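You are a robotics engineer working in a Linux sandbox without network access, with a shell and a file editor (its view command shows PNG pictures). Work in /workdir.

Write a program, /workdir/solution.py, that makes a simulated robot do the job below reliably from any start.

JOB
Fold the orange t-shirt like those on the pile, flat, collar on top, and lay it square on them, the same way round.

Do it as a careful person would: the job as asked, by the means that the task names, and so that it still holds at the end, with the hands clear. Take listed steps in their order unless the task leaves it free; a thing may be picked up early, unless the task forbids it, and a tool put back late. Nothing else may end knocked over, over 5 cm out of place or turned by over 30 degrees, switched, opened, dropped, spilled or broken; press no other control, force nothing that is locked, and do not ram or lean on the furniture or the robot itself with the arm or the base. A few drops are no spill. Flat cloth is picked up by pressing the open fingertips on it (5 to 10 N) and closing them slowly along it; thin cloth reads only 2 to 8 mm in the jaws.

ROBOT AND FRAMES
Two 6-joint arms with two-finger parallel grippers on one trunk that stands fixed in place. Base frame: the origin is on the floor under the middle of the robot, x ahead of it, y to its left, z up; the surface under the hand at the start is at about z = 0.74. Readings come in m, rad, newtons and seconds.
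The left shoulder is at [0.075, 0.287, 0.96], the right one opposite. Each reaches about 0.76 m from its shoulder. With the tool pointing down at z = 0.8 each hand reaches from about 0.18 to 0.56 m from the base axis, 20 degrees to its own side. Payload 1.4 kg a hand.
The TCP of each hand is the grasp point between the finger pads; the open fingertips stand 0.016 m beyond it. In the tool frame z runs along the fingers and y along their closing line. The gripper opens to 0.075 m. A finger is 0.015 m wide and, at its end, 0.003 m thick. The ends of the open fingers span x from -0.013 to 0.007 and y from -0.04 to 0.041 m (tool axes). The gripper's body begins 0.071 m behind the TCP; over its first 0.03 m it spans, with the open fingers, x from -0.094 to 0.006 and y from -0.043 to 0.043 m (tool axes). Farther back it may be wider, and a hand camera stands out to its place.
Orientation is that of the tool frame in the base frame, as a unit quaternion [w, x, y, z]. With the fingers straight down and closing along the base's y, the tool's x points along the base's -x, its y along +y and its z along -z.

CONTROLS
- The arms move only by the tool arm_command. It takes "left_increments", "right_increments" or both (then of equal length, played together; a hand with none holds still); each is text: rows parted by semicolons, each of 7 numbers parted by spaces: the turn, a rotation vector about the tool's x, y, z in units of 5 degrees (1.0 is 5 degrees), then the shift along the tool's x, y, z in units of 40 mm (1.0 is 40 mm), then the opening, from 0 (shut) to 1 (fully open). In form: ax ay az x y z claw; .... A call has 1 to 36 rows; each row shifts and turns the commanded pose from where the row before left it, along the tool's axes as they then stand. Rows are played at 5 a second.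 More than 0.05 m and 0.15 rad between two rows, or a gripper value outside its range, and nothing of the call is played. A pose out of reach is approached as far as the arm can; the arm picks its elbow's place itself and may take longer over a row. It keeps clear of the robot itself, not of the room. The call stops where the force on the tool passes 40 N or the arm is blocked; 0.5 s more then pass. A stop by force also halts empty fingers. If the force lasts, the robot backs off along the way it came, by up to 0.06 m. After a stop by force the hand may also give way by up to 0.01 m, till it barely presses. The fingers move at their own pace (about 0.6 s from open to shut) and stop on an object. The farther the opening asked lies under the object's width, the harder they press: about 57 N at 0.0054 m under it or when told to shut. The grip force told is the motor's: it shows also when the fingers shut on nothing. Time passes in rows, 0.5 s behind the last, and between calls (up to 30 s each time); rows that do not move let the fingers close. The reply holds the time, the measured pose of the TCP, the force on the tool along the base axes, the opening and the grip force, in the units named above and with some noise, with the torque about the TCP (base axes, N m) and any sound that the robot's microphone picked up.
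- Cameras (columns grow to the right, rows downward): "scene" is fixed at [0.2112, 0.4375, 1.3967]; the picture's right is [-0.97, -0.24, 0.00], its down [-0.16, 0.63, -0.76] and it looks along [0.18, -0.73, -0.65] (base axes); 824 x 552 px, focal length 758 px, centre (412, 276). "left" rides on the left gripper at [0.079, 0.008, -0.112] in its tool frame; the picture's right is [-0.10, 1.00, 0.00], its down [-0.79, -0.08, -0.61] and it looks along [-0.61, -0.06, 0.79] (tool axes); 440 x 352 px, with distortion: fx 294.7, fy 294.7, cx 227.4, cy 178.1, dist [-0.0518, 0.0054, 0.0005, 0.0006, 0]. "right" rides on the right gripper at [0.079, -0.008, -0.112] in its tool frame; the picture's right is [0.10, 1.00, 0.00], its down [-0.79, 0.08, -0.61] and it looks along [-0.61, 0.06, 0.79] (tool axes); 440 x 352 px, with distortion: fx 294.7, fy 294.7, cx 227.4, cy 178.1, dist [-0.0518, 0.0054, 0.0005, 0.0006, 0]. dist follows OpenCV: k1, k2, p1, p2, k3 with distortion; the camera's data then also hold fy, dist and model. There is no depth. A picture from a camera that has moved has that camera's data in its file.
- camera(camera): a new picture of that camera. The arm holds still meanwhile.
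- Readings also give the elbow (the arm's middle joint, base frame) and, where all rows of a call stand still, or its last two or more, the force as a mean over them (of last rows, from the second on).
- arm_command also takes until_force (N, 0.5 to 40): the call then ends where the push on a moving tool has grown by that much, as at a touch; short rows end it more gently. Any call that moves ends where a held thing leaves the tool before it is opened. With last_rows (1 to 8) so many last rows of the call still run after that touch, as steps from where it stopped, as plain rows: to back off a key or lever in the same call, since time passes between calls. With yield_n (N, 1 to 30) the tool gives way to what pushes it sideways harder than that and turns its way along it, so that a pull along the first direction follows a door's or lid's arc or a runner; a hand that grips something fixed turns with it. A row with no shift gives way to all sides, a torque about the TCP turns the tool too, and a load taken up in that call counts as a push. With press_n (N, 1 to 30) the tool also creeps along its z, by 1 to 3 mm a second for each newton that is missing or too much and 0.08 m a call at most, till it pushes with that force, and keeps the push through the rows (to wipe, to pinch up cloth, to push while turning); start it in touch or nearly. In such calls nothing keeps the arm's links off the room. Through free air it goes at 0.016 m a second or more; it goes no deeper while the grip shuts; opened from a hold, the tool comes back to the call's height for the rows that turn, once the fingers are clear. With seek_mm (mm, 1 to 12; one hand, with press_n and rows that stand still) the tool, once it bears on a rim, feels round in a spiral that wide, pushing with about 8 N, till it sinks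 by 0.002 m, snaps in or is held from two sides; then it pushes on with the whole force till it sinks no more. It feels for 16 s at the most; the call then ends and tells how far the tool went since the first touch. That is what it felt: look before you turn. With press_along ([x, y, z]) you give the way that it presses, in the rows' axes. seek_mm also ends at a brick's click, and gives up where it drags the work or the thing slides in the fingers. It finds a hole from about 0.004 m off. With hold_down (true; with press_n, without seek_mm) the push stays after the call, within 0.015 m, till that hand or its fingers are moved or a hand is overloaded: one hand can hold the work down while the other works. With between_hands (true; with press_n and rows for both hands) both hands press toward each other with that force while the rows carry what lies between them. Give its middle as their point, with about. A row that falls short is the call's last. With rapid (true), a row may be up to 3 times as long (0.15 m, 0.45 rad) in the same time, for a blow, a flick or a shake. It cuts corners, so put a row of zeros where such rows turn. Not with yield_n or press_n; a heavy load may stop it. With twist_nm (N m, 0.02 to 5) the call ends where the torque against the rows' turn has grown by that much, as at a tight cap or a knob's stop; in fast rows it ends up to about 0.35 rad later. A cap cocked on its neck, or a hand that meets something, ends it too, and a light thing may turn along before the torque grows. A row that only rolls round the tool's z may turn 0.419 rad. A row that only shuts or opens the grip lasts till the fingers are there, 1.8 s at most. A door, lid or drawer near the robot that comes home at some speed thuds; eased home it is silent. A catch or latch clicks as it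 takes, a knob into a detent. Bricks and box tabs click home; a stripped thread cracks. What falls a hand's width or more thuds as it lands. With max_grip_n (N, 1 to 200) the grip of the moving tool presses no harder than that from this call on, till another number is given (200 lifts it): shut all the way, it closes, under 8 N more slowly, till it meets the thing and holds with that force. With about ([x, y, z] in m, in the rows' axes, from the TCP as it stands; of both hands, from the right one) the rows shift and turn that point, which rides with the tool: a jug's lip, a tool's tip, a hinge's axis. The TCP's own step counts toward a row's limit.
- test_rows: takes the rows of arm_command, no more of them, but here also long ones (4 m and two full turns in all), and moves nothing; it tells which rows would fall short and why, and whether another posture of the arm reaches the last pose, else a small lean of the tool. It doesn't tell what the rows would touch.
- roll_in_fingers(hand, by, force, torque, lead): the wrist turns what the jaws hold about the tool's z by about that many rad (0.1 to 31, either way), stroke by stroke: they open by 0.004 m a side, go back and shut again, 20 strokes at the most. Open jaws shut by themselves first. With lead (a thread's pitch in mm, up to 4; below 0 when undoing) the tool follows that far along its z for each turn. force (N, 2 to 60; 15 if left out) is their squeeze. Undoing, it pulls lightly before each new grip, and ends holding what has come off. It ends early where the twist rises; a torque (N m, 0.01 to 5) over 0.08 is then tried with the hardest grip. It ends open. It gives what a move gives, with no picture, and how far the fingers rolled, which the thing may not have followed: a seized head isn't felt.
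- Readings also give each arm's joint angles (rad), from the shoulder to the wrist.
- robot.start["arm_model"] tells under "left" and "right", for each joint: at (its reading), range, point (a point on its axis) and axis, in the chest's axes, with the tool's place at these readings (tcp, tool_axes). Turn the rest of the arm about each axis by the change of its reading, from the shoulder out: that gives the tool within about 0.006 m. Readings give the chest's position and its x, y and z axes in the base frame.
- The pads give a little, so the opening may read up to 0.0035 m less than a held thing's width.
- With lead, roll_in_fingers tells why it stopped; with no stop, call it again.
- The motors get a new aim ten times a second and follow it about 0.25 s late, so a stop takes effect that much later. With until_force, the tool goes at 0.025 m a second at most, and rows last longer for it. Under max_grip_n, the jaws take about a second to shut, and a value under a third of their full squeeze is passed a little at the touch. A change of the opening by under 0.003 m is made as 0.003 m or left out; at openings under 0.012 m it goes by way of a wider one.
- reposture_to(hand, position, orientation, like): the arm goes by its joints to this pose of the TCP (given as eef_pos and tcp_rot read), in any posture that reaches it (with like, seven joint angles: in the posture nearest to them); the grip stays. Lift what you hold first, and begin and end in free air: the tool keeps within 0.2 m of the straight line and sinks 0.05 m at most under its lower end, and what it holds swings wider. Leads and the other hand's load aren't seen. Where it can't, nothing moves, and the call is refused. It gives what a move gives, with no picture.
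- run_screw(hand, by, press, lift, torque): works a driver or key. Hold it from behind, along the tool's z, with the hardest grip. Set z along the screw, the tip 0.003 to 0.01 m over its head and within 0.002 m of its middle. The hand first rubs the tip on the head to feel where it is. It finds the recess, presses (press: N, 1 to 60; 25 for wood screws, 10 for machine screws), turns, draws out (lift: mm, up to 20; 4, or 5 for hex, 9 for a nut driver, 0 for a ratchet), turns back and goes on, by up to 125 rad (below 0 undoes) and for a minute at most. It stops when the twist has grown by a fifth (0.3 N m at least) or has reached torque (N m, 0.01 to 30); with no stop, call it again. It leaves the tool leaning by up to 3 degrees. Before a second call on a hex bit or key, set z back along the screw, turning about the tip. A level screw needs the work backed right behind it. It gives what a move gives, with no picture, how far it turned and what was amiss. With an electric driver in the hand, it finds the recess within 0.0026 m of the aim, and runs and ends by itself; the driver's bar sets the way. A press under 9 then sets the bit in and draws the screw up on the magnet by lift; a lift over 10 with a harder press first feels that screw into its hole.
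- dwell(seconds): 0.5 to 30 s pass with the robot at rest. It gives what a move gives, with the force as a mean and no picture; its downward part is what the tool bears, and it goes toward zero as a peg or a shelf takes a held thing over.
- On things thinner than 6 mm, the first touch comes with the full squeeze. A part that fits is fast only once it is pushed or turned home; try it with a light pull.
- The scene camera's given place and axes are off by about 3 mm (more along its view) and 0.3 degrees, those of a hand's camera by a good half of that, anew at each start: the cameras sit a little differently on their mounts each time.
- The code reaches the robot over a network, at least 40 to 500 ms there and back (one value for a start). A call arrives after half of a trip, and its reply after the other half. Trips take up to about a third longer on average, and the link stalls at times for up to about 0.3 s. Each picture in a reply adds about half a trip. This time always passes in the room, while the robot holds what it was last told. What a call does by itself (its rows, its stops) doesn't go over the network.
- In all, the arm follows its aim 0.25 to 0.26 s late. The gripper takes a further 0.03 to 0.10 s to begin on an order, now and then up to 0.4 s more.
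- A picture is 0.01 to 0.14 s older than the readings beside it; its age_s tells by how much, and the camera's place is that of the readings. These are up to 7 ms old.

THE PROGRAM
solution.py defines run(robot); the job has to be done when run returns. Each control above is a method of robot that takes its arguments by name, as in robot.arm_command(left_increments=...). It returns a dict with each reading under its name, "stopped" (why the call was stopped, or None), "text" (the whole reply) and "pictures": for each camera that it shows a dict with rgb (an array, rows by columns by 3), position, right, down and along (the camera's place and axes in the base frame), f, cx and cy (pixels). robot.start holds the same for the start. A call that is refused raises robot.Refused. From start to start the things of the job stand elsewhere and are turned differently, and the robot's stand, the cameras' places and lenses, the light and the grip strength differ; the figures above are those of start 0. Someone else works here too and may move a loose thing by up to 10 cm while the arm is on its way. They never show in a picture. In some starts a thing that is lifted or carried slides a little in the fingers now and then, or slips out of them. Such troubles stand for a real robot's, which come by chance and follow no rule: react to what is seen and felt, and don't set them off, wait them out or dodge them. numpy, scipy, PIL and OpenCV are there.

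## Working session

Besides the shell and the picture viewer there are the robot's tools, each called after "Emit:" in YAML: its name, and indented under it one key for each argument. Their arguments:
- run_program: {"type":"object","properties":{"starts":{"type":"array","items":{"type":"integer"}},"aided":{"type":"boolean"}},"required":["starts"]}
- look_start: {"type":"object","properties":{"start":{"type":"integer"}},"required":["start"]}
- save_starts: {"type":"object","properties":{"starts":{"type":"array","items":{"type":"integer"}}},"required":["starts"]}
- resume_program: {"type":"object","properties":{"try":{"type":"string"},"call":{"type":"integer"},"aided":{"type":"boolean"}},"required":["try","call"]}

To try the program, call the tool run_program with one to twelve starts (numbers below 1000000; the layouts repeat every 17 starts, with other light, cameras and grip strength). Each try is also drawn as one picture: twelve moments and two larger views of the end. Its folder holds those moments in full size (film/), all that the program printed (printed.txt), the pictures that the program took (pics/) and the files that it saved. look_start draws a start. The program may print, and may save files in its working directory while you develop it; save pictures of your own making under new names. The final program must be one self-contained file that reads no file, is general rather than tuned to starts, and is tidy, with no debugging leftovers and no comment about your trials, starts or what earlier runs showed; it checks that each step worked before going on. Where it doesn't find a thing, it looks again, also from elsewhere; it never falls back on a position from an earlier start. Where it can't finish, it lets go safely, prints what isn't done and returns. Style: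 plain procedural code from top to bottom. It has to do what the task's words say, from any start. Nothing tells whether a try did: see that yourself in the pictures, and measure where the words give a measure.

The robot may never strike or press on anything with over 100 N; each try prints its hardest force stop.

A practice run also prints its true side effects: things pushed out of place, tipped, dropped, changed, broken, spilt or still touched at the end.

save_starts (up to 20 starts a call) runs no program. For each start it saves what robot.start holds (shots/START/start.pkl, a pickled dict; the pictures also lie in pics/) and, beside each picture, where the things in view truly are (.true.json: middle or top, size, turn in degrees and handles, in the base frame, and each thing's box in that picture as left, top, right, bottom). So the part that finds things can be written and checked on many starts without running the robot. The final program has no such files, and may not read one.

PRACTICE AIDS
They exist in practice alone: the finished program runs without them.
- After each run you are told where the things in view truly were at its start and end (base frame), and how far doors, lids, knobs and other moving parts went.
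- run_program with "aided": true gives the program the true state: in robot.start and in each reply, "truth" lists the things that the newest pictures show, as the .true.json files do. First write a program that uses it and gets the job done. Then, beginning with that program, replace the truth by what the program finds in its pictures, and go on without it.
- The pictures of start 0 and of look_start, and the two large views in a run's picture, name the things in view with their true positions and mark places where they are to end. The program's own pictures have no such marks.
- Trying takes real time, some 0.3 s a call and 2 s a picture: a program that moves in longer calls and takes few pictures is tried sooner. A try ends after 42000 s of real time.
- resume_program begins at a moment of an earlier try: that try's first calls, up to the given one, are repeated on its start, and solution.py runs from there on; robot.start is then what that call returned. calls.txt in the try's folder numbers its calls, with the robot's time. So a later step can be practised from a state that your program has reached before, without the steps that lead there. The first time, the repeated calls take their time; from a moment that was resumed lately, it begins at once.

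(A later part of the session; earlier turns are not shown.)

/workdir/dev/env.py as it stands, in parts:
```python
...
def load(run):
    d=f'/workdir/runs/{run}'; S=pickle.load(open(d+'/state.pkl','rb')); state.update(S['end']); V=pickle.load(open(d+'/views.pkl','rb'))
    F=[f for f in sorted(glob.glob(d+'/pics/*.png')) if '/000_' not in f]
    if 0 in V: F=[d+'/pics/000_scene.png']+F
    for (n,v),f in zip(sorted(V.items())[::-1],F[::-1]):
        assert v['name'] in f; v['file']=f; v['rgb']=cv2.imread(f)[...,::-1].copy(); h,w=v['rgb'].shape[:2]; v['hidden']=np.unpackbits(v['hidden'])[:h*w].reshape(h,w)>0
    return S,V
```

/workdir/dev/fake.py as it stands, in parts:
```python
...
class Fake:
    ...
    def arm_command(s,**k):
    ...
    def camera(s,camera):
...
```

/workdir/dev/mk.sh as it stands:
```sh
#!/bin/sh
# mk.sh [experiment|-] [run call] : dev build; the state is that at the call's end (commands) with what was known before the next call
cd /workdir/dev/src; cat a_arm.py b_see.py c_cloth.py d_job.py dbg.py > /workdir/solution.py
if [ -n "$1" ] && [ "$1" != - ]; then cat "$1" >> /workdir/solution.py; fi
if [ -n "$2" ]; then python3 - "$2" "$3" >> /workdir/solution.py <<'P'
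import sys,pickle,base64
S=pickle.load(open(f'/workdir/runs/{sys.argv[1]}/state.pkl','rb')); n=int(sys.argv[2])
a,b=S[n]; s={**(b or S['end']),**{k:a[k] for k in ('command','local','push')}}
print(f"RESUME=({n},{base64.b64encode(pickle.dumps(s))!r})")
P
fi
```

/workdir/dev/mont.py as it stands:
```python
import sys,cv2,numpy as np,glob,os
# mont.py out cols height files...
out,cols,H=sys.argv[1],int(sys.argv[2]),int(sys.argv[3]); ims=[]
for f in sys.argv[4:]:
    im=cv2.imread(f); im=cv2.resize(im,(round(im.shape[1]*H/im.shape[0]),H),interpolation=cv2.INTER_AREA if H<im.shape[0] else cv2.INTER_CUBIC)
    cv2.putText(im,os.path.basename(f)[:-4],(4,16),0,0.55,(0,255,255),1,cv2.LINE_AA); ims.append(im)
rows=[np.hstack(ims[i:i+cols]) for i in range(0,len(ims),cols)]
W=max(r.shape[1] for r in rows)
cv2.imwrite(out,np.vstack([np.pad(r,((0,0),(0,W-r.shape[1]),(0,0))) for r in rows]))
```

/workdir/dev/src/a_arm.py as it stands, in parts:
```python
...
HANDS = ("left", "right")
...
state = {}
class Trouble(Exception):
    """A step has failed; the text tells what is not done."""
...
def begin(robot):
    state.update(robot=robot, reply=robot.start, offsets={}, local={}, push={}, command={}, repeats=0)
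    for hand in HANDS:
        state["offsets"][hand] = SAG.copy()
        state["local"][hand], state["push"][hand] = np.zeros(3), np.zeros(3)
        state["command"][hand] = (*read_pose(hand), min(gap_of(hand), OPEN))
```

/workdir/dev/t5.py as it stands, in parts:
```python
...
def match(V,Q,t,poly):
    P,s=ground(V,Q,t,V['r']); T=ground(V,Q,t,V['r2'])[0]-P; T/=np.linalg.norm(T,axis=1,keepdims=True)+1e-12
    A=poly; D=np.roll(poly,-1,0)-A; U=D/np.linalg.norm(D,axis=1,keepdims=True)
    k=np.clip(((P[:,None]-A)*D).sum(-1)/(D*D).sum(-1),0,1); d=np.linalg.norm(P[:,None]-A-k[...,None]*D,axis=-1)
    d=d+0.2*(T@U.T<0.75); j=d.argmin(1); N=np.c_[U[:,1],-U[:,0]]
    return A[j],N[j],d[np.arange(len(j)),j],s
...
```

View /tmp/m.png

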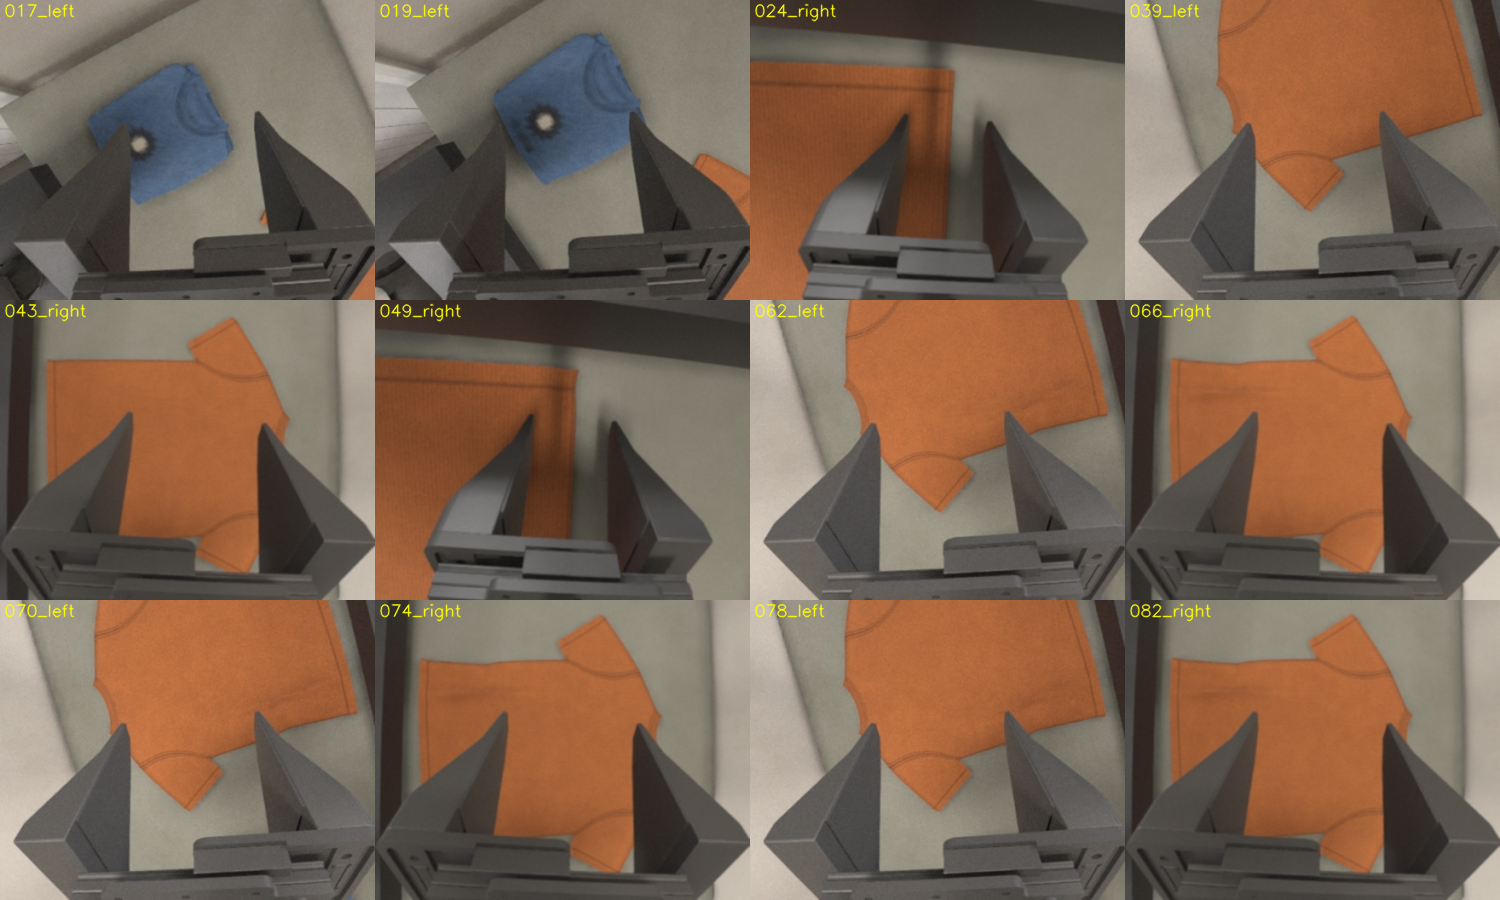

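```bash
cd /workdir/dev; for s in 103 112 109; do echo $s $(ls /workdir/runs/079_start$s/pics/ | grep png | sed 's/.png//;s/_left/L/;s/_right/R/' | tr '\n' ' '); done; R=/workdir/runs; python3 mont.py /tmp/m.png 4 300 $R/079_start108/pics/0{25_right,31_left,46_left,50_right}.png $R/079_start108/film/0[2-5]*.png
```

```text
103 000L 000R 000_scene 003L 006L 010R 012R 016L 022R 035L 039R 044R 050L 062L 066R 071L 077R 087L 091R 096L 097R 107L 110R 114L 123L 125L 129L 136L 141L 152L
112 000L 000R 000_scene 004L 006L 010R 013R 017L 019L 025R 031L 044L 048R 053L 060R 073L 077R 082L 088R 098L 102R 111L 115R 124L 128R 133L 134R 144L 147R 151L 159L 161L 164L 171L 176L 187L
109 000L 000R 000_scene 004L 006L 010R 013R 017L 019L 025R 031L 042L 046R 051L 057R 068L 072R 077L 078R 088L 092R 097L 098R 108L 111R 115L 124L 126L 130L 137L 142L 153L
```

View /tmp/m.png

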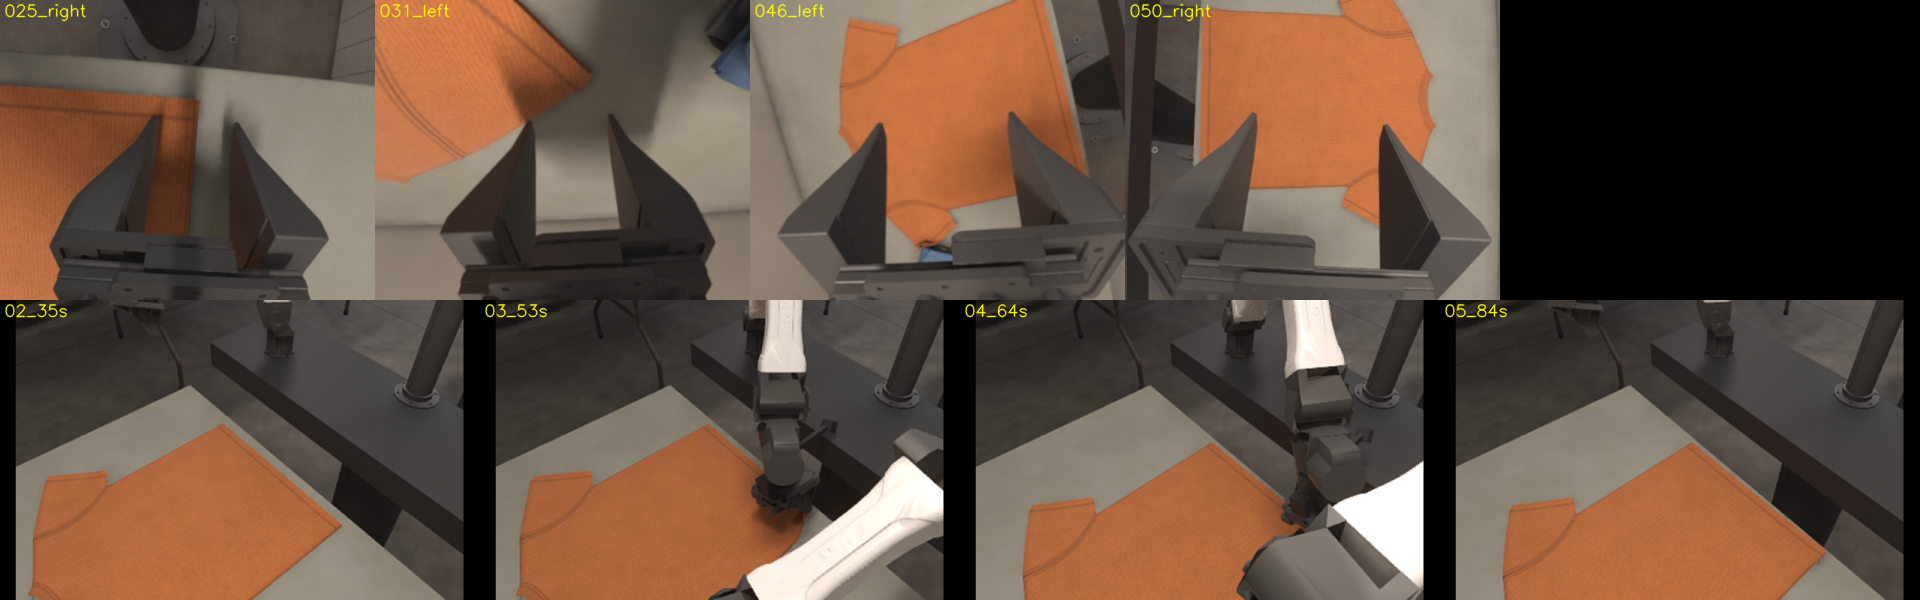

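```bash
cd /workdir/dev; cat > src/x73.py <<'E'
_attempt=attempt
COUNT=[0]
def attempt(step,*a):
    if step is not fold_side or COUNT[0]>=2: raise Trouble('stop')
    COUNT[0]+=1; _attempt(step,*a)
E
./mk.sh x73.py
```

```text
(no output)
```

Emit:
run_program:
  starts: [103,107,108,112,109]
  aided: false

```text
start 103: the program ran to its end; ended at 106 s after 55 calls; force stops 0; side effects: none; picture: runs/080_start103/film.png
truly, at the start (base frame, m): orange t-shirt middle [0.442, -0.038, 0.742], its own corners (two of the hem, then the upper outer ends) [[0.187, -0.227, 0.742], [0.178, 0.138, 0.742], [0.562, 0.24, 0.743], [0.576, -0.309, 0.743]], the middle of its top edge [0.666, -0.032, 0.742], 100% lying open; folded blue t-shirt middle [0.422, 0.395, 0.771], turned -94.0 degrees; folded grey t-shirt middle [0.422, 0.392, 0.75], turned -96.0 degrees
truly, at the end (base frame, m): orange t-shirt middle [0.442, -0.04, 0.744], its own corners (two of the hem, then the upper outer ends) [[0.182, -0.183, 0.742], [0.198, -0.009, 0.752], [0.58, -0.062, 0.753], [0.565, -0.277, 0.742]], the middle of its top edge [0.661, -0.004, 0.742], 76% lying open
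Trying again: the right hand has no hold of the shirt.
Not done: the t-shirt is neither folded nor on the pile (stop).

start 107: the program ran to its end; ended at 121 s after 60 calls; force stops 0; side effects: none; picture: runs/080_start107/film.png
truly, at the start (base frame, m): orange t-shirt middle [0.437, -0.114, 0.742], its own corners (two of the hem, then the upper outer ends) [[0.185, -0.307, 0.742], [0.17, 0.058, 0.742], [0.552, 0.166, 0.743], [0.575, -0.383, 0.743]], the middle of its top edge [0.661, -0.105, 0.742], 100% lying open; folded blue t-shirt middle [0.362, 0.375, 0.771], turned -90.0 degrees; folded grey t-shirt middle [0.362, 0.376, 0.75], turned -92.0 degrees
truly, at the end (base frame, m): orange t-shirt middle [0.449, -0.01, 0.746], its own corners (two of the hem, then the upper outer ends) [[0.193, -0.038, 0.752], [0.212, 0.002, 0.764], [0.585, -0.062, 0.754], [0.565, 0.045, 0.76]], the middle of its top edge [0.669, -0.014, 0.742], 52% lying open; folded blue t-shirt middle [0.362, 0.375, 0.771], turned -90.0 degrees; folded grey t-shirt middle [0.362, 0.376, 0.75], turned -92.0 degrees
Not done: the t-shirt is neither folded nor on the pile (stop).

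start 108: the program ran to its end; ended at 130 s after 60 calls; force stops 0; side effects: none; picture: runs/080_start108/film.png
truly, at the start (base frame, m): orange t-shirt middle [0.501, -0.103, 0.742], its own corners (two of the hem, then the upper outer ends) [[0.242, -0.287, 0.742], [0.24, 0.078, 0.743], [0.626, 0.172, 0.743], [0.629, -0.377, 0.743]], the middle of its top edge [0.725, -0.102, 0.742], 100% lying open
truly, at the end (base frame, m): orange t-shirt middle [0.473, -0.009, 0.748], its own corners (two of the hem, then the upper outer ends) [[0.217, -0.045, 0.762], [0.233, -0.01, 0.757], [0.593, -0.044, 0.757], [0.588, 0.047, 0.763]], the middle of its top edge [0.693, -0.016, 0.742], 51% lying open; folded blue t-shirt middle [0.526, 0.375, 0.771], turned -115.0 degrees; folded grey t-shirt middle [0.527, 0.379, 0.75], turned -116.0 degrees
Not done: the t-shirt is neither folded nor on the pile (stop).

start 112: the program ran to its end; ended at 139 s after 60 calls; force stops 0; side effects: none; picture: runs/080_start112/film.png
truly, at the start (base frame, m): orange t-shirt middle [0.523, -0.108, 0.742], its own corners (two of the hem, then the upper outer ends) [[0.249, -0.268, 0.742], [0.279, 0.095, 0.742], [0.672, 0.155, 0.743], [0.627, -0.392, 0.742]], the middle of its top edge [0.746, -0.126, 0.742], 100% lying open
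truly, at the end (base frame, m): orange t-shirt middle [0.492, -0.012, 0.748], its own corners (two of the hem, then the upper outer ends) [[0.235, -0.035, 0.757], [0.251, -0.011, 0.756], [0.617, -0.057, 0.755], [0.591, 0.036, 0.766]], the middle of its top edge [0.712, -0.015, 0.742], 51% lying open; folded blue t-shirt middle [0.535, 0.381, 0.771], turned -108.0 degrees; folded grey t-shirt middle [0.535, 0.38, 0.75], turned -109.0 degrees
Not done: the t-shirt is neither folded nor on the pile (stop).

start 109: the program ran to its end; ended at 114 s after 58 calls; force stops 0; side effects: none; picture: runs/080_start109/film.png
truly, at the start (base frame, m): orange t-shirt middle [0.456, -0.009, 0.742], its own corners (two of the hem, then the upper outer ends) [[0.211, -0.21, 0.742], [0.183, 0.154, 0.742], [0.562, 0.275, 0.743], [0.603, -0.273, 0.743]], the middle of its top edge [0.679, 0.008, 0.742], 100% lying open; folded blue t-shirt middle [0.435, 0.427, 0.771], turned -89.0 degrees; folded grey t-shirt middle [0.435, 0.429, 0.75], turned -90.0 degrees
truly, at the end (base frame, m): orange t-shirt middle [0.445, -0.012, 0.747], its own corners (two of the hem, then the upper outer ends) [[0.194, -0.057, 0.756], [0.204, -0.025, 0.756], [0.576, -0.056, 0.757], [0.55, 0.042, 0.771]], the middle of its top edge [0.665, 0.002, 0.742], 51% lying open
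Not done: the t-shirt is neither folded nor on the pile (stop).
```

```bash
cd /workdir/runs; sed -n '/settle right/,$p' 080_start103/log.txt | head -50 | cut -c1-175; for s in 107 108 112 109; do echo == $s; grep -A14 -m1 "settle right" 080_start$s/log.txt | cut -c1-175 | grep -v camera; done
```

```text
## settle right [5. 1.] 0.99 118
[18] fold_side<attempt<attempt t=36.7 w=21 n=4 r tip=[0.18  0.141 0.767] err=[-2. -1. -1.] F=[-0.  0.  0.] gap=0.0448 gf=0
[19] pinch<fold_side<attempt t=37.9 w=23 n=3 r tip=[0.182 0.143 0.744] err=[-2. -0.  5.] F=[0. 0. 5.] gap=0.0448 gf=0
   touch right 2.1 0.004
[20] pinch<fold_side<attempt t=40.3 w=41 n=9 r tip=[0.179 0.129 0.744] err=[-5.  7.  8.] F=[-1. -1.  7.] gap=0.0 gf=40
[21] let_go<attempt<attempt t=41.9 w=51 n=5 l tip=[0.515 0.4   0.892] err=[ 4.  2. -1.] F=[ 1. -0. -2.] gap=0.0448 gf=0
[22] let_go<attempt<attempt t=42.9 w=59 n=2 l tip=[0.517 0.401 0.953] err=[ 6.  2. -1.] F=[ 0.  0. -0.] gap=0.0448 gf=0
[23] let_go<attempt<attempt t=44.7 w=72 n=5 r tip=[0.18  0.131 0.77 ] err=[ 1.  2. -4.] F=[ 0.  0. -1.] gap=0.03 gf=0
[24] let_go<attempt<attempt t=45.9 w=73 n=3 r tip=[0.24  0.137 0.833] err=[ 3.  7. -1.] F=[-2. -4.  0.] gap=0.03 gf=0
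[25] travel<park<let_go t=49.7 w=75 n=16 l tip=[0.313 0.452 0.933] err=[ 1. -0.  0.] F=[2. 1. 0.] gap=0.0749 gf=0
[25] travel<park<let_go t=49.7 w=75 n=16 r tip=[ 0.312 -0.445  0.93 ] err=[-0.  6. -1.] F=[ 1. -1.  1.] gap=0.0749 gf=0
[26] travel<look_at<look_with_both t=52.8 w=77 n=12 l tip=[ 0.373 -0.     1.094] err=[1. 1. 0.] F=[-3.  2. -2.] gap=0.0749 gf=0
[27] look_at<look_with_both<find_again camera {'camera': 'left'} w=78
[28] travel<park<look_with_both t=55.9 w=79 n=12 l tip=[0.31  0.447 0.933] err=[-3. -5. -0.] F=[1. 1. 0.] gap=0.0749 gf=0
[29] travel<look_at<look_with_both t=59.1 w=81 n=13 r tip=[ 0.413 -0.112  1.092] err=[ 2. -1. -2.] F=[-1. -1. -1.] gap=0.0749 gf=0
[30] look_at<look_with_both<find_again camera {'camera': 'right'} w=82
[31] travel<park<look_with_both t=62.9 w=84 n=15 r tip=[ 0.312 -0.446  0.932] err=[0. 5. 1.] F=[ 2. -1.  1.] gap=0.0749 gf=0
## forms [0.174 0.14  0.102 0.056]
## fit flat [ 0.174 -0.038] 1.3 [] 0.99
[32] show<fold camera {'camera': 'scene'} w=85
     [] []
   pinch right [0.184 0.119] change 0 lean -2.0 tilt 12.0
   pinch left [0.542 0.225] change 0 lean 1.0 tilt -2.0
[33] travel<fold_side<attempt t=67.3 w=87 n=17 l tip=[0.504 0.398 0.864] err=[-4. -1.  1.] F=[-3. -1. -1.] gap=0.0448 gf=0
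[33] travel<fold_side<attempt t=67.3 w=87 n=17 r tip=[0.22  0.147 0.823] err=[ 3. -1.  1.] F=[-3. -3.  1.] gap=0.0448 gf=0
[34] fold_side<attempt<attempt t=68.4 w=88 n=2 r tip=[0.218 0.146 0.784] err=[ 1. -2.  2.] F=[-3. -3.  1.] gap=0.0448 gf=0
[35] settle<fold_side<attempt camera {'camera': 'right'} w=88
## settle right [5. 2.] 0.99 117
[36] fold_side<attempt<attempt t=69.7 w=89 n=3 r tip=[0.176 0.144 0.767] err=[-2. -2. -1.] F=[ 3.  4. -0.] gap=0.0448 gf=0
[37] pinch<fold_side<attempt t=71.1 w=94 n=3 r tip=[0.179 0.147 0.744] err=[-2. -1.  5.] F=[-1. -2.  3.] gap=0.0448 gf=0
   touch right 2.0 0.004
[38] pinch<fold_side<attempt t=73.5 w=115 n=9 r tip=[0.176 0.132 0.744] err=[-5.  6.  8.] F=[ 3.  4. 10.] gap=0.0023 gf=52
[39] fold_side<attempt<attempt t=76.8 w=141 n=13 l tip=[0.547 0.243 0.771] err=[-1. -1.  3.] F=[-2.  1.  1.] gap=0.0448 gf=0
[39] fold_side<attempt<attempt t=76.8 w=141 n=13 r tip=[0.18  0.117 0.766] err=[ 1. -3. -3.] F=[ 2.  2. -1.] gap=0.0023 gf=52
[40] settle<fold_side<attempt camera {'camera': 'left'} w=142
## settle left [ 4. -7.] 0.98 58
[41] pinch<fold_side<attempt t=78.1 w=153 n=3 l tip=[0.535 0.252 0.742] err=[-8. -1.  7.] F=[-1. -1.  8.] gap=0.0448 gf=0
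   touch left -0.4 0.004
[42] pinch<fold_side<attempt t=78.9 w=159 n=1 l tip=[0.534 0.251 0.74 ] err=[-8. -1. 11.] F=[-0.  0. 11.] gap=0.0448 gf=0
   touch left -1.5 0.009
[43] pinch<fold_side<attempt t=81.3 w=182 n=9 l tip=[0.534 0.234 0.74 ] err=[-6.  4.  9.] F=[-5.  2. 11.] gap=0.0023 gf=17
[44] fold_side<attempt<attempt t=84.0 w=201 n=9 l tip=[0.555 0.242 0.818] err=[-4.  0. -3.] F=[ 1. -1. -0.] gap=0.0023 gf=17
[44] fold_side<attempt<attempt t=84.0 w=201 n=9 r tip=[0.19  0.151 0.794] err=[-0. -1.  2.] F=[-1. -2.  0.] gap=0.0023 gf=52
[45] show<fold_side<attempt camera {'camera': 'scene'} w=202
     [] []
[46] fold_side<attempt<attempt t=87.7 w=228 n=14 l tip=[ 0.566 -0.049  0.759] err=[-5.  2.  3.] F=[1. 0. 0.] gap=0.0023 gf=17
[46] fold_side<attempt<attempt t=87.7 w=228 n=14 r tip=[0.198 0.009 0.755] err=[ 0. -3. -1.] F=[-2. -0. -0.] gap=0.0023 gf=52
[47] fold_side<attempt<attempt t=89.6 w=241 n=6 l tip=[ 0.579 -0.091  0.825] err=[ 4. -3. -0.] F=[ 4. -2.  0.] gap=0.0141 gf=0
[47] fold_side<attempt<attempt t=89.6 w=241 n=6 r tip=[ 0.223 -0.014  0.826] err=[ 4.  7. -0.] F=[ 1.  0. -1.] gap=0.0141 gf=0
[48] travel<park<look_with_both t=92.4 w=243 n=11 r tip=[ 0.319 -0.449  0.93 ] err=[ 7.  2. -1.] F=[ 0. -0. -2.] gap=0.0749 gf=0
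== 107
## settle right [-3. -5.] 0.98 117
[20] fold_side<attempt<attempt t=39.3 w=23 n=3 r tip=[0.182 0.051 0.768] err=[-3. -1. -1.] F=[ 2.  2. -1.] gap=0.045 gf=0
[21] pinch<fold_side<attempt t=40.6 w=25 n=3 r tip=[0.185 0.055 0.743] err=[-2.  1.  4.] F=[ 0. -0.  1.] gap=0.045 gf=0
   touch right 0.5 0.004
[22] pinch<fold_side<attempt t=43.1 w=43 n=9 r tip=[0.18  0.038 0.742] err=[-6.  6.  6.] F=[0. 3. 6.] gap=0.0022 gf=8
[23] fold_side<attempt<attempt t=46.9 w=67 n=15 l tip=[0.542 0.168 0.772] err=[-2.  0.  2.] F=[-2.  0.  1.] gap=0.045 gf=0
[23] fold_side<attempt<attempt t=46.9 w=67 n=15 r tip=[0.184 0.026 0.762] err=[ 0. -2. -2.] F=[-0.  2. -2.] gap=0.0021 gf=6
## settle left [22. -2.] 0.91 52
[25] pinch<fold_side<attempt t=48.5 w=77 n=3 l tip=[0.519 0.171 0.741] err=[-3.  1.  4.] F=[-5.  3.  4.] gap=0.045 gf=0
   touch left -2.3 0.004
[26] pinch<fold_side<attempt t=49.5 w=86 n=1 l tip=[0.518 0.171 0.74 ] err=[-4.  1.  7.] F=[0. 0. 9.] gap=0.045 gf=0
   touch left -3.6 0.009
[27] pinch<fold_side<attempt t=52.1 w=110 n=9 l tip=[0.518 0.153 0.74 ] err=[-2.  4.  8.] F=[-4.  3. 11.] gap=0.0018 gf=57
[28] fold_side<attempt<attempt t=54.8 w=131 n=9 l tip=[0.561 0.239 0.822] err=[-0. -2.  2.] F=[ 2. -0.  0.] gap=0.0016 gf=57
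== 108
## settle right [ 6. -2.] 0.99 106
[20] fold_side<attempt<attempt t=42.4 w=24 n=4 r tip=[0.248 0.081 0.766] err=[-3. -2. -2.] F=[2. 4. 0.] gap=0.045 gf=0
[21] pinch<fold_side<attempt t=43.9 w=27 n=3 r tip=[0.251 0.086 0.743] err=[-3. -0.  3.] F=[-1. -1.  1.] gap=0.045 gf=0
   touch right 0.9 0.004
[22] pinch<fold_side<attempt t=46.5 w=50 n=9 r tip=[0.249 0.072 0.742] err=[-5.  8.  7.] F=[ 2.  4. 11.] gap=0.002 gf=51
[23] fold_side<attempt<attempt t=50.2 w=75 n=14 l tip=[0.613 0.17  0.77 ] err=[-4. -1.  2.] F=[-6.  1.  1.] gap=0.045 gf=0
[23] fold_side<attempt<attempt t=50.2 w=75 n=14 r tip=[0.249 0.055 0.765] err=[-2. -2. -2.] F=[ 1.  2. -2.] gap=0.0017 gf=51
## settle left [ 20. -11.] 0.98 58
[25] pinch<fold_side<attempt t=52.2 w=87 n=3 l tip=[0.596 0.182 0.741] err=[-3. -1.  4.] F=[-2.  0.  5.] gap=0.045 gf=0
   touch left -1.2 0.004
[26] pinch<fold_side<attempt t=53.2 w=96 n=1 l tip=[0.596 0.182 0.74 ] err=[-3. -1.  9.] F=[-1.  0. 11.] gap=0.0449 gf=0
   touch left -2.2 0.009
[27] pinch<fold_side<attempt t=55.9 w=119 n=9 l tip=[0.601 0.163 0.741] err=[5. 2. 9.] F=[-5.  2.  9.] gap=0.0016 gf=60
[28] fold_side<attempt<attempt t=58.6 w=146 n=9 l tip=[0.579 0.244 0.817] err=[-5. -1. -4.] F=[ 5. -1.  0.] gap=0.0014 gf=59
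== 112
## settle right [-5. -0.] 0.98 96
[20] fold_side<attempt<attempt t=44.9 w=26 n=5 r tip=[0.296 0.075 0.766] err=[-1. -1. -1.] F=[ 2.  4. -1.] gap=0.0448 gf=0
[21] pinch<fold_side<attempt t=46.5 w=29 n=3 r tip=[0.298 0.077 0.743] err=[-1.  0.  5.] F=[-0. -0.  1.] gap=0.0448 gf=0
   touch right 1.7 0.004
[22] pinch<fold_side<attempt t=49.2 w=52 n=9 r tip=[0.296 0.063 0.743] err=[-2.  8.  6.] F=[ 1.  4. 11.] gap=0.0023 gf=51
[23] fold_side<attempt<attempt t=53.3 w=78 n=15 l tip=[0.654 0.161 0.765] err=[-4.  0. -1.] F=[-6.  1.  1.] gap=0.0448 gf=0
[23] fold_side<attempt<attempt t=53.3 w=78 n=15 r tip=[0.295 0.05  0.759] err=[ 0. -3. -4.] F=[ 2.  2. -0.] gap=0.0023 gf=51
## settle left [ 7. -6.] 0.99 70
[25] pinch<fold_side<attempt t=55.5 w=90 n=3 l tip=[0.652 0.166 0.739] err=[-2. -1.  3.] F=[-0. -0.  2.] gap=0.0448 gf=0
   touch left -0.4 0.004
[26] pinch<fold_side<attempt t=56.7 w=98 n=1 l tip=[0.656 0.165 0.738] err=[ 3. -2.  6.] F=[-5.  1.  5.] gap=0.0448 gf=0
   touch left -2.2 0.009
[27] pinch<fold_side<attempt t=59.4 w=120 n=9 l tip=[0.657 0.147 0.738] err=[8. 2. 7.] F=[3. 1. 8.] gap=0.0015 gf=53
[28] fold_side<attempt<attempt t=62.3 w=141 n=9 l tip=[0.604 0.243 0.815] err=[-5.  1. -3.] F=[ 5.  0. -1.] gap=0.0015 gf=53
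== 109
## settle right [ 6. -1.] 0.99 119
[20] fold_side<attempt<attempt t=38.8 w=23 n=4 r tip=[0.189 0.156 0.767] err=[-2. -4. -3.] F=[ 0.  1. -1.] gap=0.045 gf=0
[21] pinch<fold_side<attempt t=40.1 w=26 n=3 r tip=[0.192 0.162 0.747] err=[-1. -2.  5.] F=[-0. -2.  4.] gap=0.045 gf=0
   touch right 3.2 0.004
[22] pinch<fold_side<attempt t=42.5 w=44 n=9 r tip=[0.189 0.148 0.746] err=[-4.  6.  8.] F=[ 2.  5. 10.] gap=0.0019 gf=44
[23] fold_side<attempt<attempt t=45.6 w=68 n=12 l tip=[0.559 0.273 0.771] err=[-2. -2.  2.] F=[-5.  0.  0.] gap=0.045 gf=0
[23] fold_side<attempt<attempt t=45.6 w=68 n=12 r tip=[0.193 0.132 0.768] err=[ 1. -2. -3.] F=[ 2.  3. -0.] gap=0.0015 gf=43
## settle left [19. -7.] 0.98 52
[25] pinch<fold_side<attempt t=47.1 w=80 n=3 l tip=[0.538 0.282 0.74 ] err=[-3. -2.  4.] F=[-6. -1.  2.] gap=0.045 gf=0
   touch left -2.4 0.004
[26] pinch<fold_side<attempt t=48.0 w=88 n=1 l tip=[0.538 0.282 0.739] err=[-4. -3.  7.] F=[ 4. -0. 11.] gap=0.045 gf=0
   touch left -3.9 0.009
[27] pinch<fold_side<attempt t=50.5 w=112 n=9 l tip=[0.538 0.264 0.739] err=[-2.  2.  9.] F=[-4.  3. 12.] gap=0.0028 gf=10
[28] fold_side<attempt<attempt t=54.4 w=143 n=16 l tip=[ 0.574 -0.049  0.757] err=[-3. -0.  1.] F=[-5.  4.  1.] gap=0.0025 gf=10
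```

```bash
cd /workdir/dev; cat > t46.py <<'E'
import glob,re,numpy as np,collections,sys
rows=[]
for r in sorted(glob.glob('/workdir/runs/0[4-9]*')):
    try: L=open(r+'/log.txt').read().split('\n')
    except: continue
    if not any('survey' in l for l in L): continue
    lean={}; touch=[]; cur={}
    for l in L:
        m=re.match(r'\s+pinch (\w+) .* lean (\S+) tilt (\S+)',l)
        if m: lean[m[1][0]]=(float(m[2]),float(m[3]))
        m=re.match(r'\s+touch (\w+) (\S+) (\S+)',l)
        if m: touch=(float(m[2]),float(m[3]))
        m=re.match(r'\[(\d+)\] (\S+) t=\S+ w=\S+ n=(\d+) (\w) tip=\[(.*?)\] err=\[(.*?)\] F=\[(.*?)\] gap=(\S+) gf=(\S+)',l)
        if not m: continue
        tip,err,F=(np.array(m[k].split(),float) for k in (5,6,7)); g=float(m[8]); h=m[4]
        if m[2].startswith('pinch<fold_side') and int(m[3])>=8:
            cur[h]=dict(run=r.split('/')[-1],n=int(m[1]),kind=h+('near' if tip[0]<0.4 else 'far'),tip=tip,err=err,F=F,gap=g,gf=float(m[9]),lean=lean[h],touch=touch,later=[]); rows.append(cur[h])
        elif m[2].startswith('fold_side') and h in cur and g<0.01: cur[h]['later'].append(g)
        elif not m[2].startswith(('fold_side','pinch')): cur.pop(h,None)
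for k in ('rnear','lfar','lnear','rfar'):
    R=[r for r in rows if r['kind']==k]; bad=[r for r in R if min([r['gap']]+r['later'])<0.0007]
    print(k,len(R),len(bad),'Fz',np.percentile([r['F'][2] for r in R],[5,25,50,75,95]),'errz',np.percentile([r['err'][2] for r in R],[5,50,95]),'gap',np.percentile([r['gap'] for r in R],[5,25,50,75,95]))
    for r in bad: print('  ',r['run'],r['n'],r['tip'],r['err'],r['F'],r['gap'],r['later'],r['lean'],r['touch'])
E
python3 t46.py
```

```text
rnear 131 3 Fz [ 6.5  9.5 11.  13.  14. ] errz [ 6.   8.  11.5] gap [0.00175 0.002   0.0022  0.0026  0.0032 ]
   061_start35 22 [0.18  0.133 0.744] [-6.  7.  8.] [2. 4. 9.] 0.0 [] (-4.0, 11.0) (2.1, 0.004)
   076_start75 22 [0.188 0.148 0.747] [-5.  7.  8.] [ 1.  5. 10.] 0.0 [] (-4.0, 8.0) (2.9, 0.004)
   080_start103 20 [0.179 0.129 0.744] [-5.  7.  8.] [-1. -1.  7.] 0.0 [] (-4.0, 10.0) (2.1, 0.004)
lfar 123 1 Fz [ 4. 10. 12. 14. 16.] errz [ 7.1  9.  11. ] gap [0.0014 0.0015 0.0017 0.002  0.0024]
   041_start6 27 [0.582 0.188 0.738] [-13.  27.   9.] [-8.  8. 17.] 0.0 [] (-5.0, -18.0) (-3.2, 0.009)
lnear 127 0 Fz [ 8. 10. 12. 13. 14.] errz [ 8.3 11.  13. ] gap [0.0021 0.0025 0.0026 0.0028 0.004 ]
rfar 126 5 Fz [ 9. 11. 13. 14. 17.] errz [ 7.  9. 11.] gap [0.0009   0.0016   0.002    0.0022   0.002875]
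   046_start44 50 [ 0.588 -0.279  0.738] [ 3. -5.  7.] [-6. -2.  9.] 0.0 [] (1.0, -17.0) (-3.3, 0.009)
   065_start47 50 [ 0.6   -0.257  0.738] [ 4. -2. 11.] [ 0. -1. 16.] 0.0 [] (0.0, -19.0) (-5.0, 0.009)
   070_start44 50 [ 0.584 -0.277  0.738] [ 3. -3.  8.] [-0. -2. 11.] 0.0 [] (1.0, -17.0) (-3.4, 0.009)
   072_start44 50 [ 0.585 -0.282  0.738] [ 2. -3.  9.] [ 1. -1. 13.] 0.0 [] (1.0, -17.0) (-3.4, 0.009)
   072_start47 51 [ 0.6   -0.255  0.739] [ 4. -1. 12.] [-2. -1. 16.] 0.0 [] (0.0, -20.0) (-6.3, 0.014)
```

```bash
cd /workdir/dev; cat >> t46.py <<'E'
print()
for k in ('rnear','lfar','lnear','rfar'):
    R=[r for r in rows if r['kind']==k and r['gap']>0]; print(k,np.histogram([r['gf'] for r in R],[0,3,6,10,15,20,30,40,50,60,80])[0])
by=collections.defaultdict(list)
for r in rows: by[r['run']].append(r)
for run in list(by)[-30:]: print(run,[(r['kind'][:2],round(r['gap']*1e3,1),int(r['gf'])) for r in by[run]])
E
python3 t46.py | tail -35; grep -h "gf=" /workdir/runs/076_start{48,54,55}/log.txt | grep "pinch<fold_in\|pinch<draw" | grep "n=9" | cut -c1-170
```

```text
rnear [ 0  0 15  9  1  0  1  7 94  1]
lfar [  0   0   3   7   3   0   0   4 104   1]
lnear [ 0  2 12  6  3  0  0  5 95  4]
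rfar [ 0  0 13 10  2  3  1  9 83  0]
072_start47 [('rn', 3.2, 7), ('lf', 1.6, 50), ('ln', 2.8, 49), ('rf', 0.0, 39), ('ln', 3.0, 50), ('rf', 1.8, 39)]
072_start48 [('rn', 2.3, 59), ('lf', 2.0, 59), ('ln', 2.6, 59), ('rf', 1.4, 59)]
072_start49 [('rn', 1.9, 54), ('lf', 1.9, 54), ('ln', 3.0, 16), ('rf', 1.7, 54)]
073_start54 [('rn', 2.2, 57), ('lf', 1.6, 58), ('ln', 3.9, 6), ('rf', 1.6, 56)]
073_start55 [('rn', 2.2, 42), ('lf', 1.6, 50), ('ln', 2.7, 50), ('rf', 1.6, 50)]
073_start58 [('rn', 2.2, 57), ('lf', 2.6, 10), ('ln', 2.9, 56), ('rf', 1.6, 56)]
073_start60 [('rn', 2.1, 51), ('lf', 2.3, 51), ('ln', 2.3, 51), ('rf', 2.5, 22)]
073_start62 [('rn', 2.0, 45), ('lf', 1.5, 44), ('ln', 2.5, 52), ('rf', 1.5, 52)]
073_start71 [('rn', 1.9, 57), ('lf', 1.5, 57), ('ln', 2.8, 57), ('rf', 1.5, 57)]
073_start72 [('rn', 2.2, 44), ('lf', 1.5, 50), ('ln', 2.7, 50), ('rf', 1.5, 50)]
073_start75 [('rn', 1.6, 56), ('lf', 1.8, 56), ('ln', 2.8, 56), ('rf', 1.6, 56)]
073_start77 [('rn', 2.4, 51), ('lf', 2.4, 51), ('ln', 2.4, 43), ('rf', 2.2, 51)]
073_start79 [('rn', 2.0, 52), ('lf', 2.0, 45), ('ln', 2.3, 52), ('rf', 1.6, 45)]
076_start48 [('rn', 2.6, 59), ('lf', 1.7, 59), ('ln', 2.3, 59), ('rf', 1.7, 54)]
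076_start54 [('rn', 2.2, 57), ('lf', 1.6, 58), ('ln', 2.5, 57), ('rf', 1.6, 57)]
076_start55 [('rn', 2.2, 50), ('lf', 1.6, 50), ('ln', 4.3, 6), ('rf', 1.9, 50)]
076_start58 [('rn', 3.2, 14), ('lf', 2.0, 56), ('ln', 2.3, 56), ('rf', 2.0, 21)]
076_start60 [('rn', 3.5, 8), ('lf', 2.3, 51), ('ln', 3.0, 14), ('rf', 2.3, 51)]
076_start62 [('rn', 2.0, 49), ('lf', 1.5, 52), ('ln', 2.9, 47), ('rf', 1.7, 45)]
076_start66 [('rn', 2.3, 54), ('lf', 2.0, 54), ('ln', 2.3, 54), ('rf', 2.3, 11)]
076_start71 [('rn', 1.9, 57), ('lf', 1.5, 57), ('ln', 4.0, 11), ('rf', 1.5, 57)]
076_start72 [('rn', 2.2, 50), ('lf', 1.7, 50), ('ln', 2.9, 51), ('rf', 1.5, 50)]
076_start75 [('rn', 0.0, 43), ('rn', 3.2, 8), ('lf', 1.8, 56), ('ln', 4.0, 7), ('rf', 1.8, 21)]
076_start77 [('rn', 2.4, 51), ('lf', 3.0, 9), ('ln', 3.0, 12), ('rf', 2.2, 51)]
076_start79 [('rn', 2.0, 52), ('lf', 2.0, 52), ('ln', 2.7, 52), ('rf', 2.0, 48)]
080_start103 [('rn', 0.0, 40), ('rn', 2.3, 52), ('lf', 2.3, 17)]
080_start107 [('rn', 2.2, 8), ('lf', 1.8, 57), ('ln', 3.7, 6), ('rf', 2.7, 8)]
080_start108 [('rn', 2.0, 51), ('lf', 1.6, 60), ('ln', 2.5, 57), ('rf', 2.0, 55)]
080_start109 [('rn', 1.9, 44), ('lf', 2.8, 10), ('ln', 2.2, 56), ('rf', 1.5, 56)]
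080_start112 [('rn', 2.3, 51), ('lf', 1.5, 53), ('ln', 2.7, 54), ('rf', 1.1, 53)]
[67] pinch<fold_in_half<attempt t=132.8 w=806 n=9 l tip=[0.648 0.072 0.74 ] err=[13. -2. 10.] F=[ 5. -0.  4.] gap=0.0032 gf=53
[67] pinch<fold_in_half<attempt t=132.8 w=806 n=9 r tip=[ 0.638 -0.064  0.733] err=[16.  2. 11.] F=[4. 1. 5.] gap=0.0038 gf=13
[94] pinch<draw_on_pile<attempt t=201.9 w=1355 n=9 l tip=[0.425 0.122 0.745] err=[-4.  9. 15.] F=[ 0.  5. 21.] gap=0.0081 gf=32
[102] pinch<fold_in_half<attempt t=206.3 w=970 n=9 l tip=[0.66  0.07  0.741] err=[14. -4. 14.] F=[ 4. -0.  4.] gap=0.0032 gf=57
[102] pinch<fold_in_half<attempt t=206.3 w=970 n=9 r tip=[ 0.661 -0.079  0.742] err=[14.  3. 12.] F=[ 5. -2.  4.] gap=0.003 gf=57
[129] pinch<draw_on_pile<attempt t=277.3 w=1510 n=9 l tip=[0.484 0.109 0.743] err=[-5.  8. 17.] F=[ 3.  4. 24.] gap=0.0085 gf=27
[78] pinch<fold_in_half<attempt t=149.1 w=763 n=9 l tip=[0.67  0.082 0.746] err=[15. -2. 12.] F=[2. 1. 4.] gap=0.003 gf=36
[78] pinch<fold_in_half<attempt t=149.1 w=763 n=9 r tip=[ 0.68  -0.049  0.754] err=[12.  3. 11.] F=[ 3. -0.  3.] gap=0.0027 gf=50
[106] pinch<draw_on_pile<attempt t=215.9 w=1362 n=9 l tip=[0.467 0.298 0.742] err=[-5.  5. 12.] F=[ 1.  4. 23.] gap=0.0067 gf=44
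```

```bash
cd /workdir/runs; grep -h "pinch<draw" 07[0-6]*/log.txt | grep "n=9" | sed 's/.*gap=//;s/ gf=/:/' | awk -F: '{printf "%.1f:%d ", $1*1000,$2}'; echo; echo; grep -h "pinch<fold_in" 07[0-6]*/log.txt | grep "n=9" | sed 's/.*gap=//;s/ gf=/:/' | awk -F: '{printf "%.1f:%d ", $1*1000,$2}'; echo; python3 - <<'E'
import pickle
L=pickle.load(open('/workdir/runs/080_start107/log.pkl','rb'))
for n,t,r,c in L:
    if n in (22,): print(r['text'])
for n,t,r,c in L:
    if 'right_finger_gap' in r and 21<=n<=52 and t.startswith(('pinch','fold_side')): print(n,t[:12],r['t'],r['left_finger_gap'],r['left_finger_force'],r['right_finger_gap'],r['right_finger_force'])
E
```

```text
7.1:26 8.1:52 7.9:54 7.7:26 7.7:27 7.5:27 6.5:24 7.8:26 7.7:21 7.8:22 9.0:59 7.4:50 6.7:22 8.7:22 7.9:22 8.1:27 8.2:34 7.1:39 6.7:17 6.3:15 7.0:20 8.5:24 7.8:44 8.7:59 7.0:28 7.8:22 8.1:49 7.9:52 7.2:23 7.5:30 7.8:55 7.0:23 8.2:19 8.5:25 7.1:45 7.0:26 8.4:23 8.4:23 7.8:22 7.5:28 7.6:21 8.3:31 8.1:50 8.1:20 8.0:22 6.7:20 7.4:25 8.1:32 8.5:27 6.7:44 7.8:23 7.1:26 8.4:22 7.8:30 6.8:17 7.4:17 6.2:16 7.2:22 7.3:19 6.6:20 7.8:21 

2.9:57 2.8:57 3.5:7 3.5:20 4.0:12 3.6:52 3.2:48 3.9:51 3.2:49 2.7:50 3.1:59 2.6:53 1.7:52 3.0:50 3.2:20 3.4:53 2.7:57 4.8:7 3.0:48 2.8:50 2.9:58 2.3:59 3.4:54 3.5:54 4.1:7 2.7:58 2.9:54 3.5:18 2.6:57 3.6:57 3.2:45 3.5:52 3.6:18 3.2:18 3.1:59 2.7:55 2.5:52 3.2:52 3.2:42 2.8:53 3.4:40 3.4:57 3.0:50 3.2:50 2.9:59 2.0:47 3.4:39 3.1:54 2.9:57 2.8:54 3.8:9 3.2:20 2.6:57 4.0:23 3.2:52 3.7:52 3.2:45 2.9:48 3.2:42 2.7:59 1.7:52 3.4:52 3.2:39 3.2:52 4.1:10 4.6:10 3.5:11 2.8:50 2.9:58 2.6:24 3.7:36 3.2:54 3.2:57 3.2:57 2.7:50 3.5:32 3.1:56 3.5:56 3.0:51 3.2:51 3.4:44 2.8:52 3.1:57 3.7:11 2.7:49 3.1:42 3.2:56 2.4:56 3.8:8 3.2:51 2.7:41 3.5:34 3.2:53 3.8:13 3.2:57 3.0:57 3.0:36 2.7:50 3.2:56 3.2:56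 3.2:21 3.2:46 3.4:52 2.4:52 3.2:51 3.2:54 3.1:57 4.0:12 2.9:50 3.2:41 4.2:10 2.8:56 2.7:51 3.5:51 2.7:52 3.1:46 
t: 43.1
left_eef_pos: [0.4982, 0.401, 0.8824]
left_tcp_rot: [0.216, -0.015, 0.976, 0.004]
left_ft_force: [-2.3, -1.6, 0.0]
left_torque: [0.0, 0.02, 0.09]
left_finger_gap: 0.045
left_finger_force: 0.1
left_joint angles: [-0.239, 0.504, 0.0, 1.595, 0.614, 1.485, -0.188]
left_elbow: [0.203, 0.3348, 1.1909]
right_eef_pos: [0.1816, 0.0389, 0.7614]
right_tcp_rot: [-0.142, 0.009, 0.989, -0.036]
right_ft_force: [0.2, 2.9, 6.4]
right_torque: [0.06, -0.04, 0.0]
right_finger_gap: 0.0022
right_finger_force: 8.0
right_joint angles: [1.028, 0.866, 0.0, 1.585, 0.902, 1.363, 1.023]
right_elbow: [0.1739, -0.1111, 1.1313]
right joints allow a turn about the tool's z of: [1.047, -1.396]
chest position: [0.0001, -0.0001, 0.9601]
chest axes: [[1.0, 0.0, 0.0], [0.0, 1.0, 0.0], [0.0, 0.0, 1.0]]
21 pinch<fold_s 40.6 0.045 0.1 0.045 0.0
22 pinch<fold_s 43.1 0.045 0.1 0.0022 8.0
23 fold_side<at 46.9 0.045 0.1 0.0021 6.3
25 pinch<fold_s 48.5 0.045 0.2 0.0021 6.1
26 pinch<fold_s 49.5 0.045 0.1 0.0021 6.6
27 pinch<fold_s 52.1 0.0018 56.7 0.0021 7.5
28 fold_side<at 54.8 0.0016 57.0 0.0021 6.4
30 fold_side<at 58.8 0.0014 57.3 0.0021 6.4
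31 fold_side<at 61.0 0.0134 0.1 0.0141 0.1
41 fold_side<at 83.5 0.045 0.1 0.045 0.1
43 fold_side<at 85.4 0.045 0.0 0.045 0.1
44 pinch<fold_s 86.7 0.0446 0.0 0.045 0.1
45 pinch<fold_s 89.2 0.0037 5.8 0.045 0.1
46 fold_side<at 92.4 0.0022 57.0 0.045 0.2
48 pinch<fold_s 94.1 0.0022 57.1 0.045 0.0
49 pinch<fold_s 95.1 0.0022 57.0 0.045 0.1
50 pinch<fold_s 97.6 0.0022 57.3 0.0027 7.5
51 fold_side<at 101.7 0.0022 57.2 0.0026 6.0
52 fold_side<at 103.7 0.0142 0.1 0.0146 0.1
```

```bash
cd /workdir/dev; cat > src/x74.py <<'E'
def _run(robot):
    def go(gaps,**k):
        rows=';'.join(f'0 0 0 0 0 {0.01*(-1)**i:.3f} {g/75:.5f}' for i,g in enumerate(gaps))
        r=robot.arm_command(left_increments=rows,right_increments=rows,**k)
        return ' '.join(f"{r[h+'_finger_gap']*1000:.1f}:{r[h+'_finger_force']:.0f}" for h in HANDS)
    state['robot']=robot; state['command']={}; begin(robot)
    for name,gaps in (('A',list(np.linspace(45,0,8))+[0]),('B',list(np.linspace(75,0,8))+[0]),('C',[45,38,31,24,17,12,0,0])):
        out=[]
        for k in range(8):
            go([gaps[0]]*2); out.append(go(gaps))
        print(name,' | '.join(out))
E
./mk.sh x74.py
```

```text
(no output)
```

Emit:
run_program:
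  starts: [107]
  aided: true

```text
start 107: the program ran to its end; ended at 108 s after 48 calls; force stops 0; side effects: none; picture: runs/081_start107/film.png
truly, at the start (base frame, m): orange t-shirt middle [0.437, -0.114, 0.742], its own corners (two of the hem, then the upper outer ends) [[0.185, -0.307, 0.742], [0.17, 0.058, 0.742], [0.552, 0.166, 0.743], [0.575, -0.383, 0.743]], the middle of its top edge [0.661, -0.105, 0.742], 100% lying open; folded blue t-shirt middle [0.362, 0.375, 0.771], turned -90.0 degrees; folded grey t-shirt middle [0.362, 0.376, 0.75], turned -92.0 degrees
truly, at the end (base frame, m): orange t-shirt middle [0.437, -0.114, 0.742], its own corners (two of the hem, then the upper outer ends) [[0.185, -0.307, 0.742], [0.17, 0.058, 0.742], [0.552, 0.166, 0.743], [0.575, -0.383, 0.743]], the middle of its top edge [0.661, -0.105, 0.742], 100% lying open; folded blue t-shirt middle [0.362, 0.375, 0.771], turned -90.0 degrees; folded grey t-shirt middle [0.362, 0.376, 0.75], turned -92.0 degrees
A 0.0:43 0.0:43 | 0.0:43 0.0:42 | 0.0:43 0.0:39 | 0.0:42 0.0:44 | 0.0:40 0.0:44 | 0.0:44 0.0:44 | 0.0:44 0.0:40 | 0.0:42 0.0:44
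B 0.0:43 0.0:43 | 0.0:43 0.0:44 | 0.0:43 0.0:43 | 0.0:44 0.0:44 | 0.0:44 0.0:44 | 0.0:43 0.0:43 | 0.0:43 0.0:44 | 0.0:44 0.0:44
C 0.0:44 0.0:44 | 0.0:44 0.0:44 | 0.0:44 0.0:44 | 0.0:40 0.0:44 | 0.0:43 0.0:43 | 0.0:43 0.0:40 | 0.0:39 0.0:44 | 0.0:44 0.0:44
```

```bash
cd /workdir; sed -n 20,32p runs/079_start108/calls.txt | tr '\n' ';'; cat > solution.py <<'E'
def run(robot):
    def show(r): print(r['t'],[(r[h+'_finger_gap'],r[h+'_finger_force'],r[h+'_eef_pos'],r[h+'_ft_force']) for h in ('left','right')])
    show(robot.start)
    robot.camera(camera='left'); robot.camera(camera='right')
E
```

```text
20 42.7 s arm_command;21 44.2 s arm_command;22 46.8 s arm_command;23 50.6 s arm_command;24 50.9 s camera;25 52.5 s arm_command;26 53.6 s arm_command;27 56.2 s arm_command;28 59.0 s arm_command;29 61.1 s arm_command;30 62.3 s arm_command;31 64.4 s arm_command;32 65.7 s arm_command;
```

Emit:
resume_program:
  try: "079_start107"
  call: 22

```text
start 107: the program ran to its end; ended at 44 s after 2 calls; force stops 0; side effects: work tee is still touched; picture: runs/082_start107/film.png
truly, at the start (base frame, m): orange t-shirt middle [0.437, -0.114, 0.742], its own corners (two of the hem, then the upper outer ends) [[0.185, -0.307, 0.742], [0.17, 0.058, 0.742], [0.552, 0.166, 0.743], [0.575, -0.383, 0.743]], the middle of its top edge [0.661, -0.105, 0.742], 100% lying open; folded blue t-shirt middle [0.362, 0.375, 0.771], turned -90.0 degrees; folded grey t-shirt middle [0.362, 0.376, 0.75], turned -92.0 degrees
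truly, at the end (base frame, m): orange t-shirt middle [0.433, -0.111, 0.742], its own corners (two of the hem, then the upper outer ends) [[0.181, -0.304, 0.742], [0.166, 0.053, 0.742], [0.549, 0.168, 0.742], [0.571, -0.38, 0.742]], the middle of its top edge [0.657, -0.102, 0.742], 100% lying open; folded blue t-shirt middle [0.362, 0.375, 0.771], turned -90.0 degrees; folded grey t-shirt middle [0.362, 0.376, 0.75], turned -92.0 degrees
43.5 [(0.045, 0.1, [0.4974, 0.4013, 0.8819], [-2.3, 0.6, 0.0]), (0.001, 2.2, [0.1819, 0.0385, 0.7618], [0.2, 3.3, 6.6])]
```

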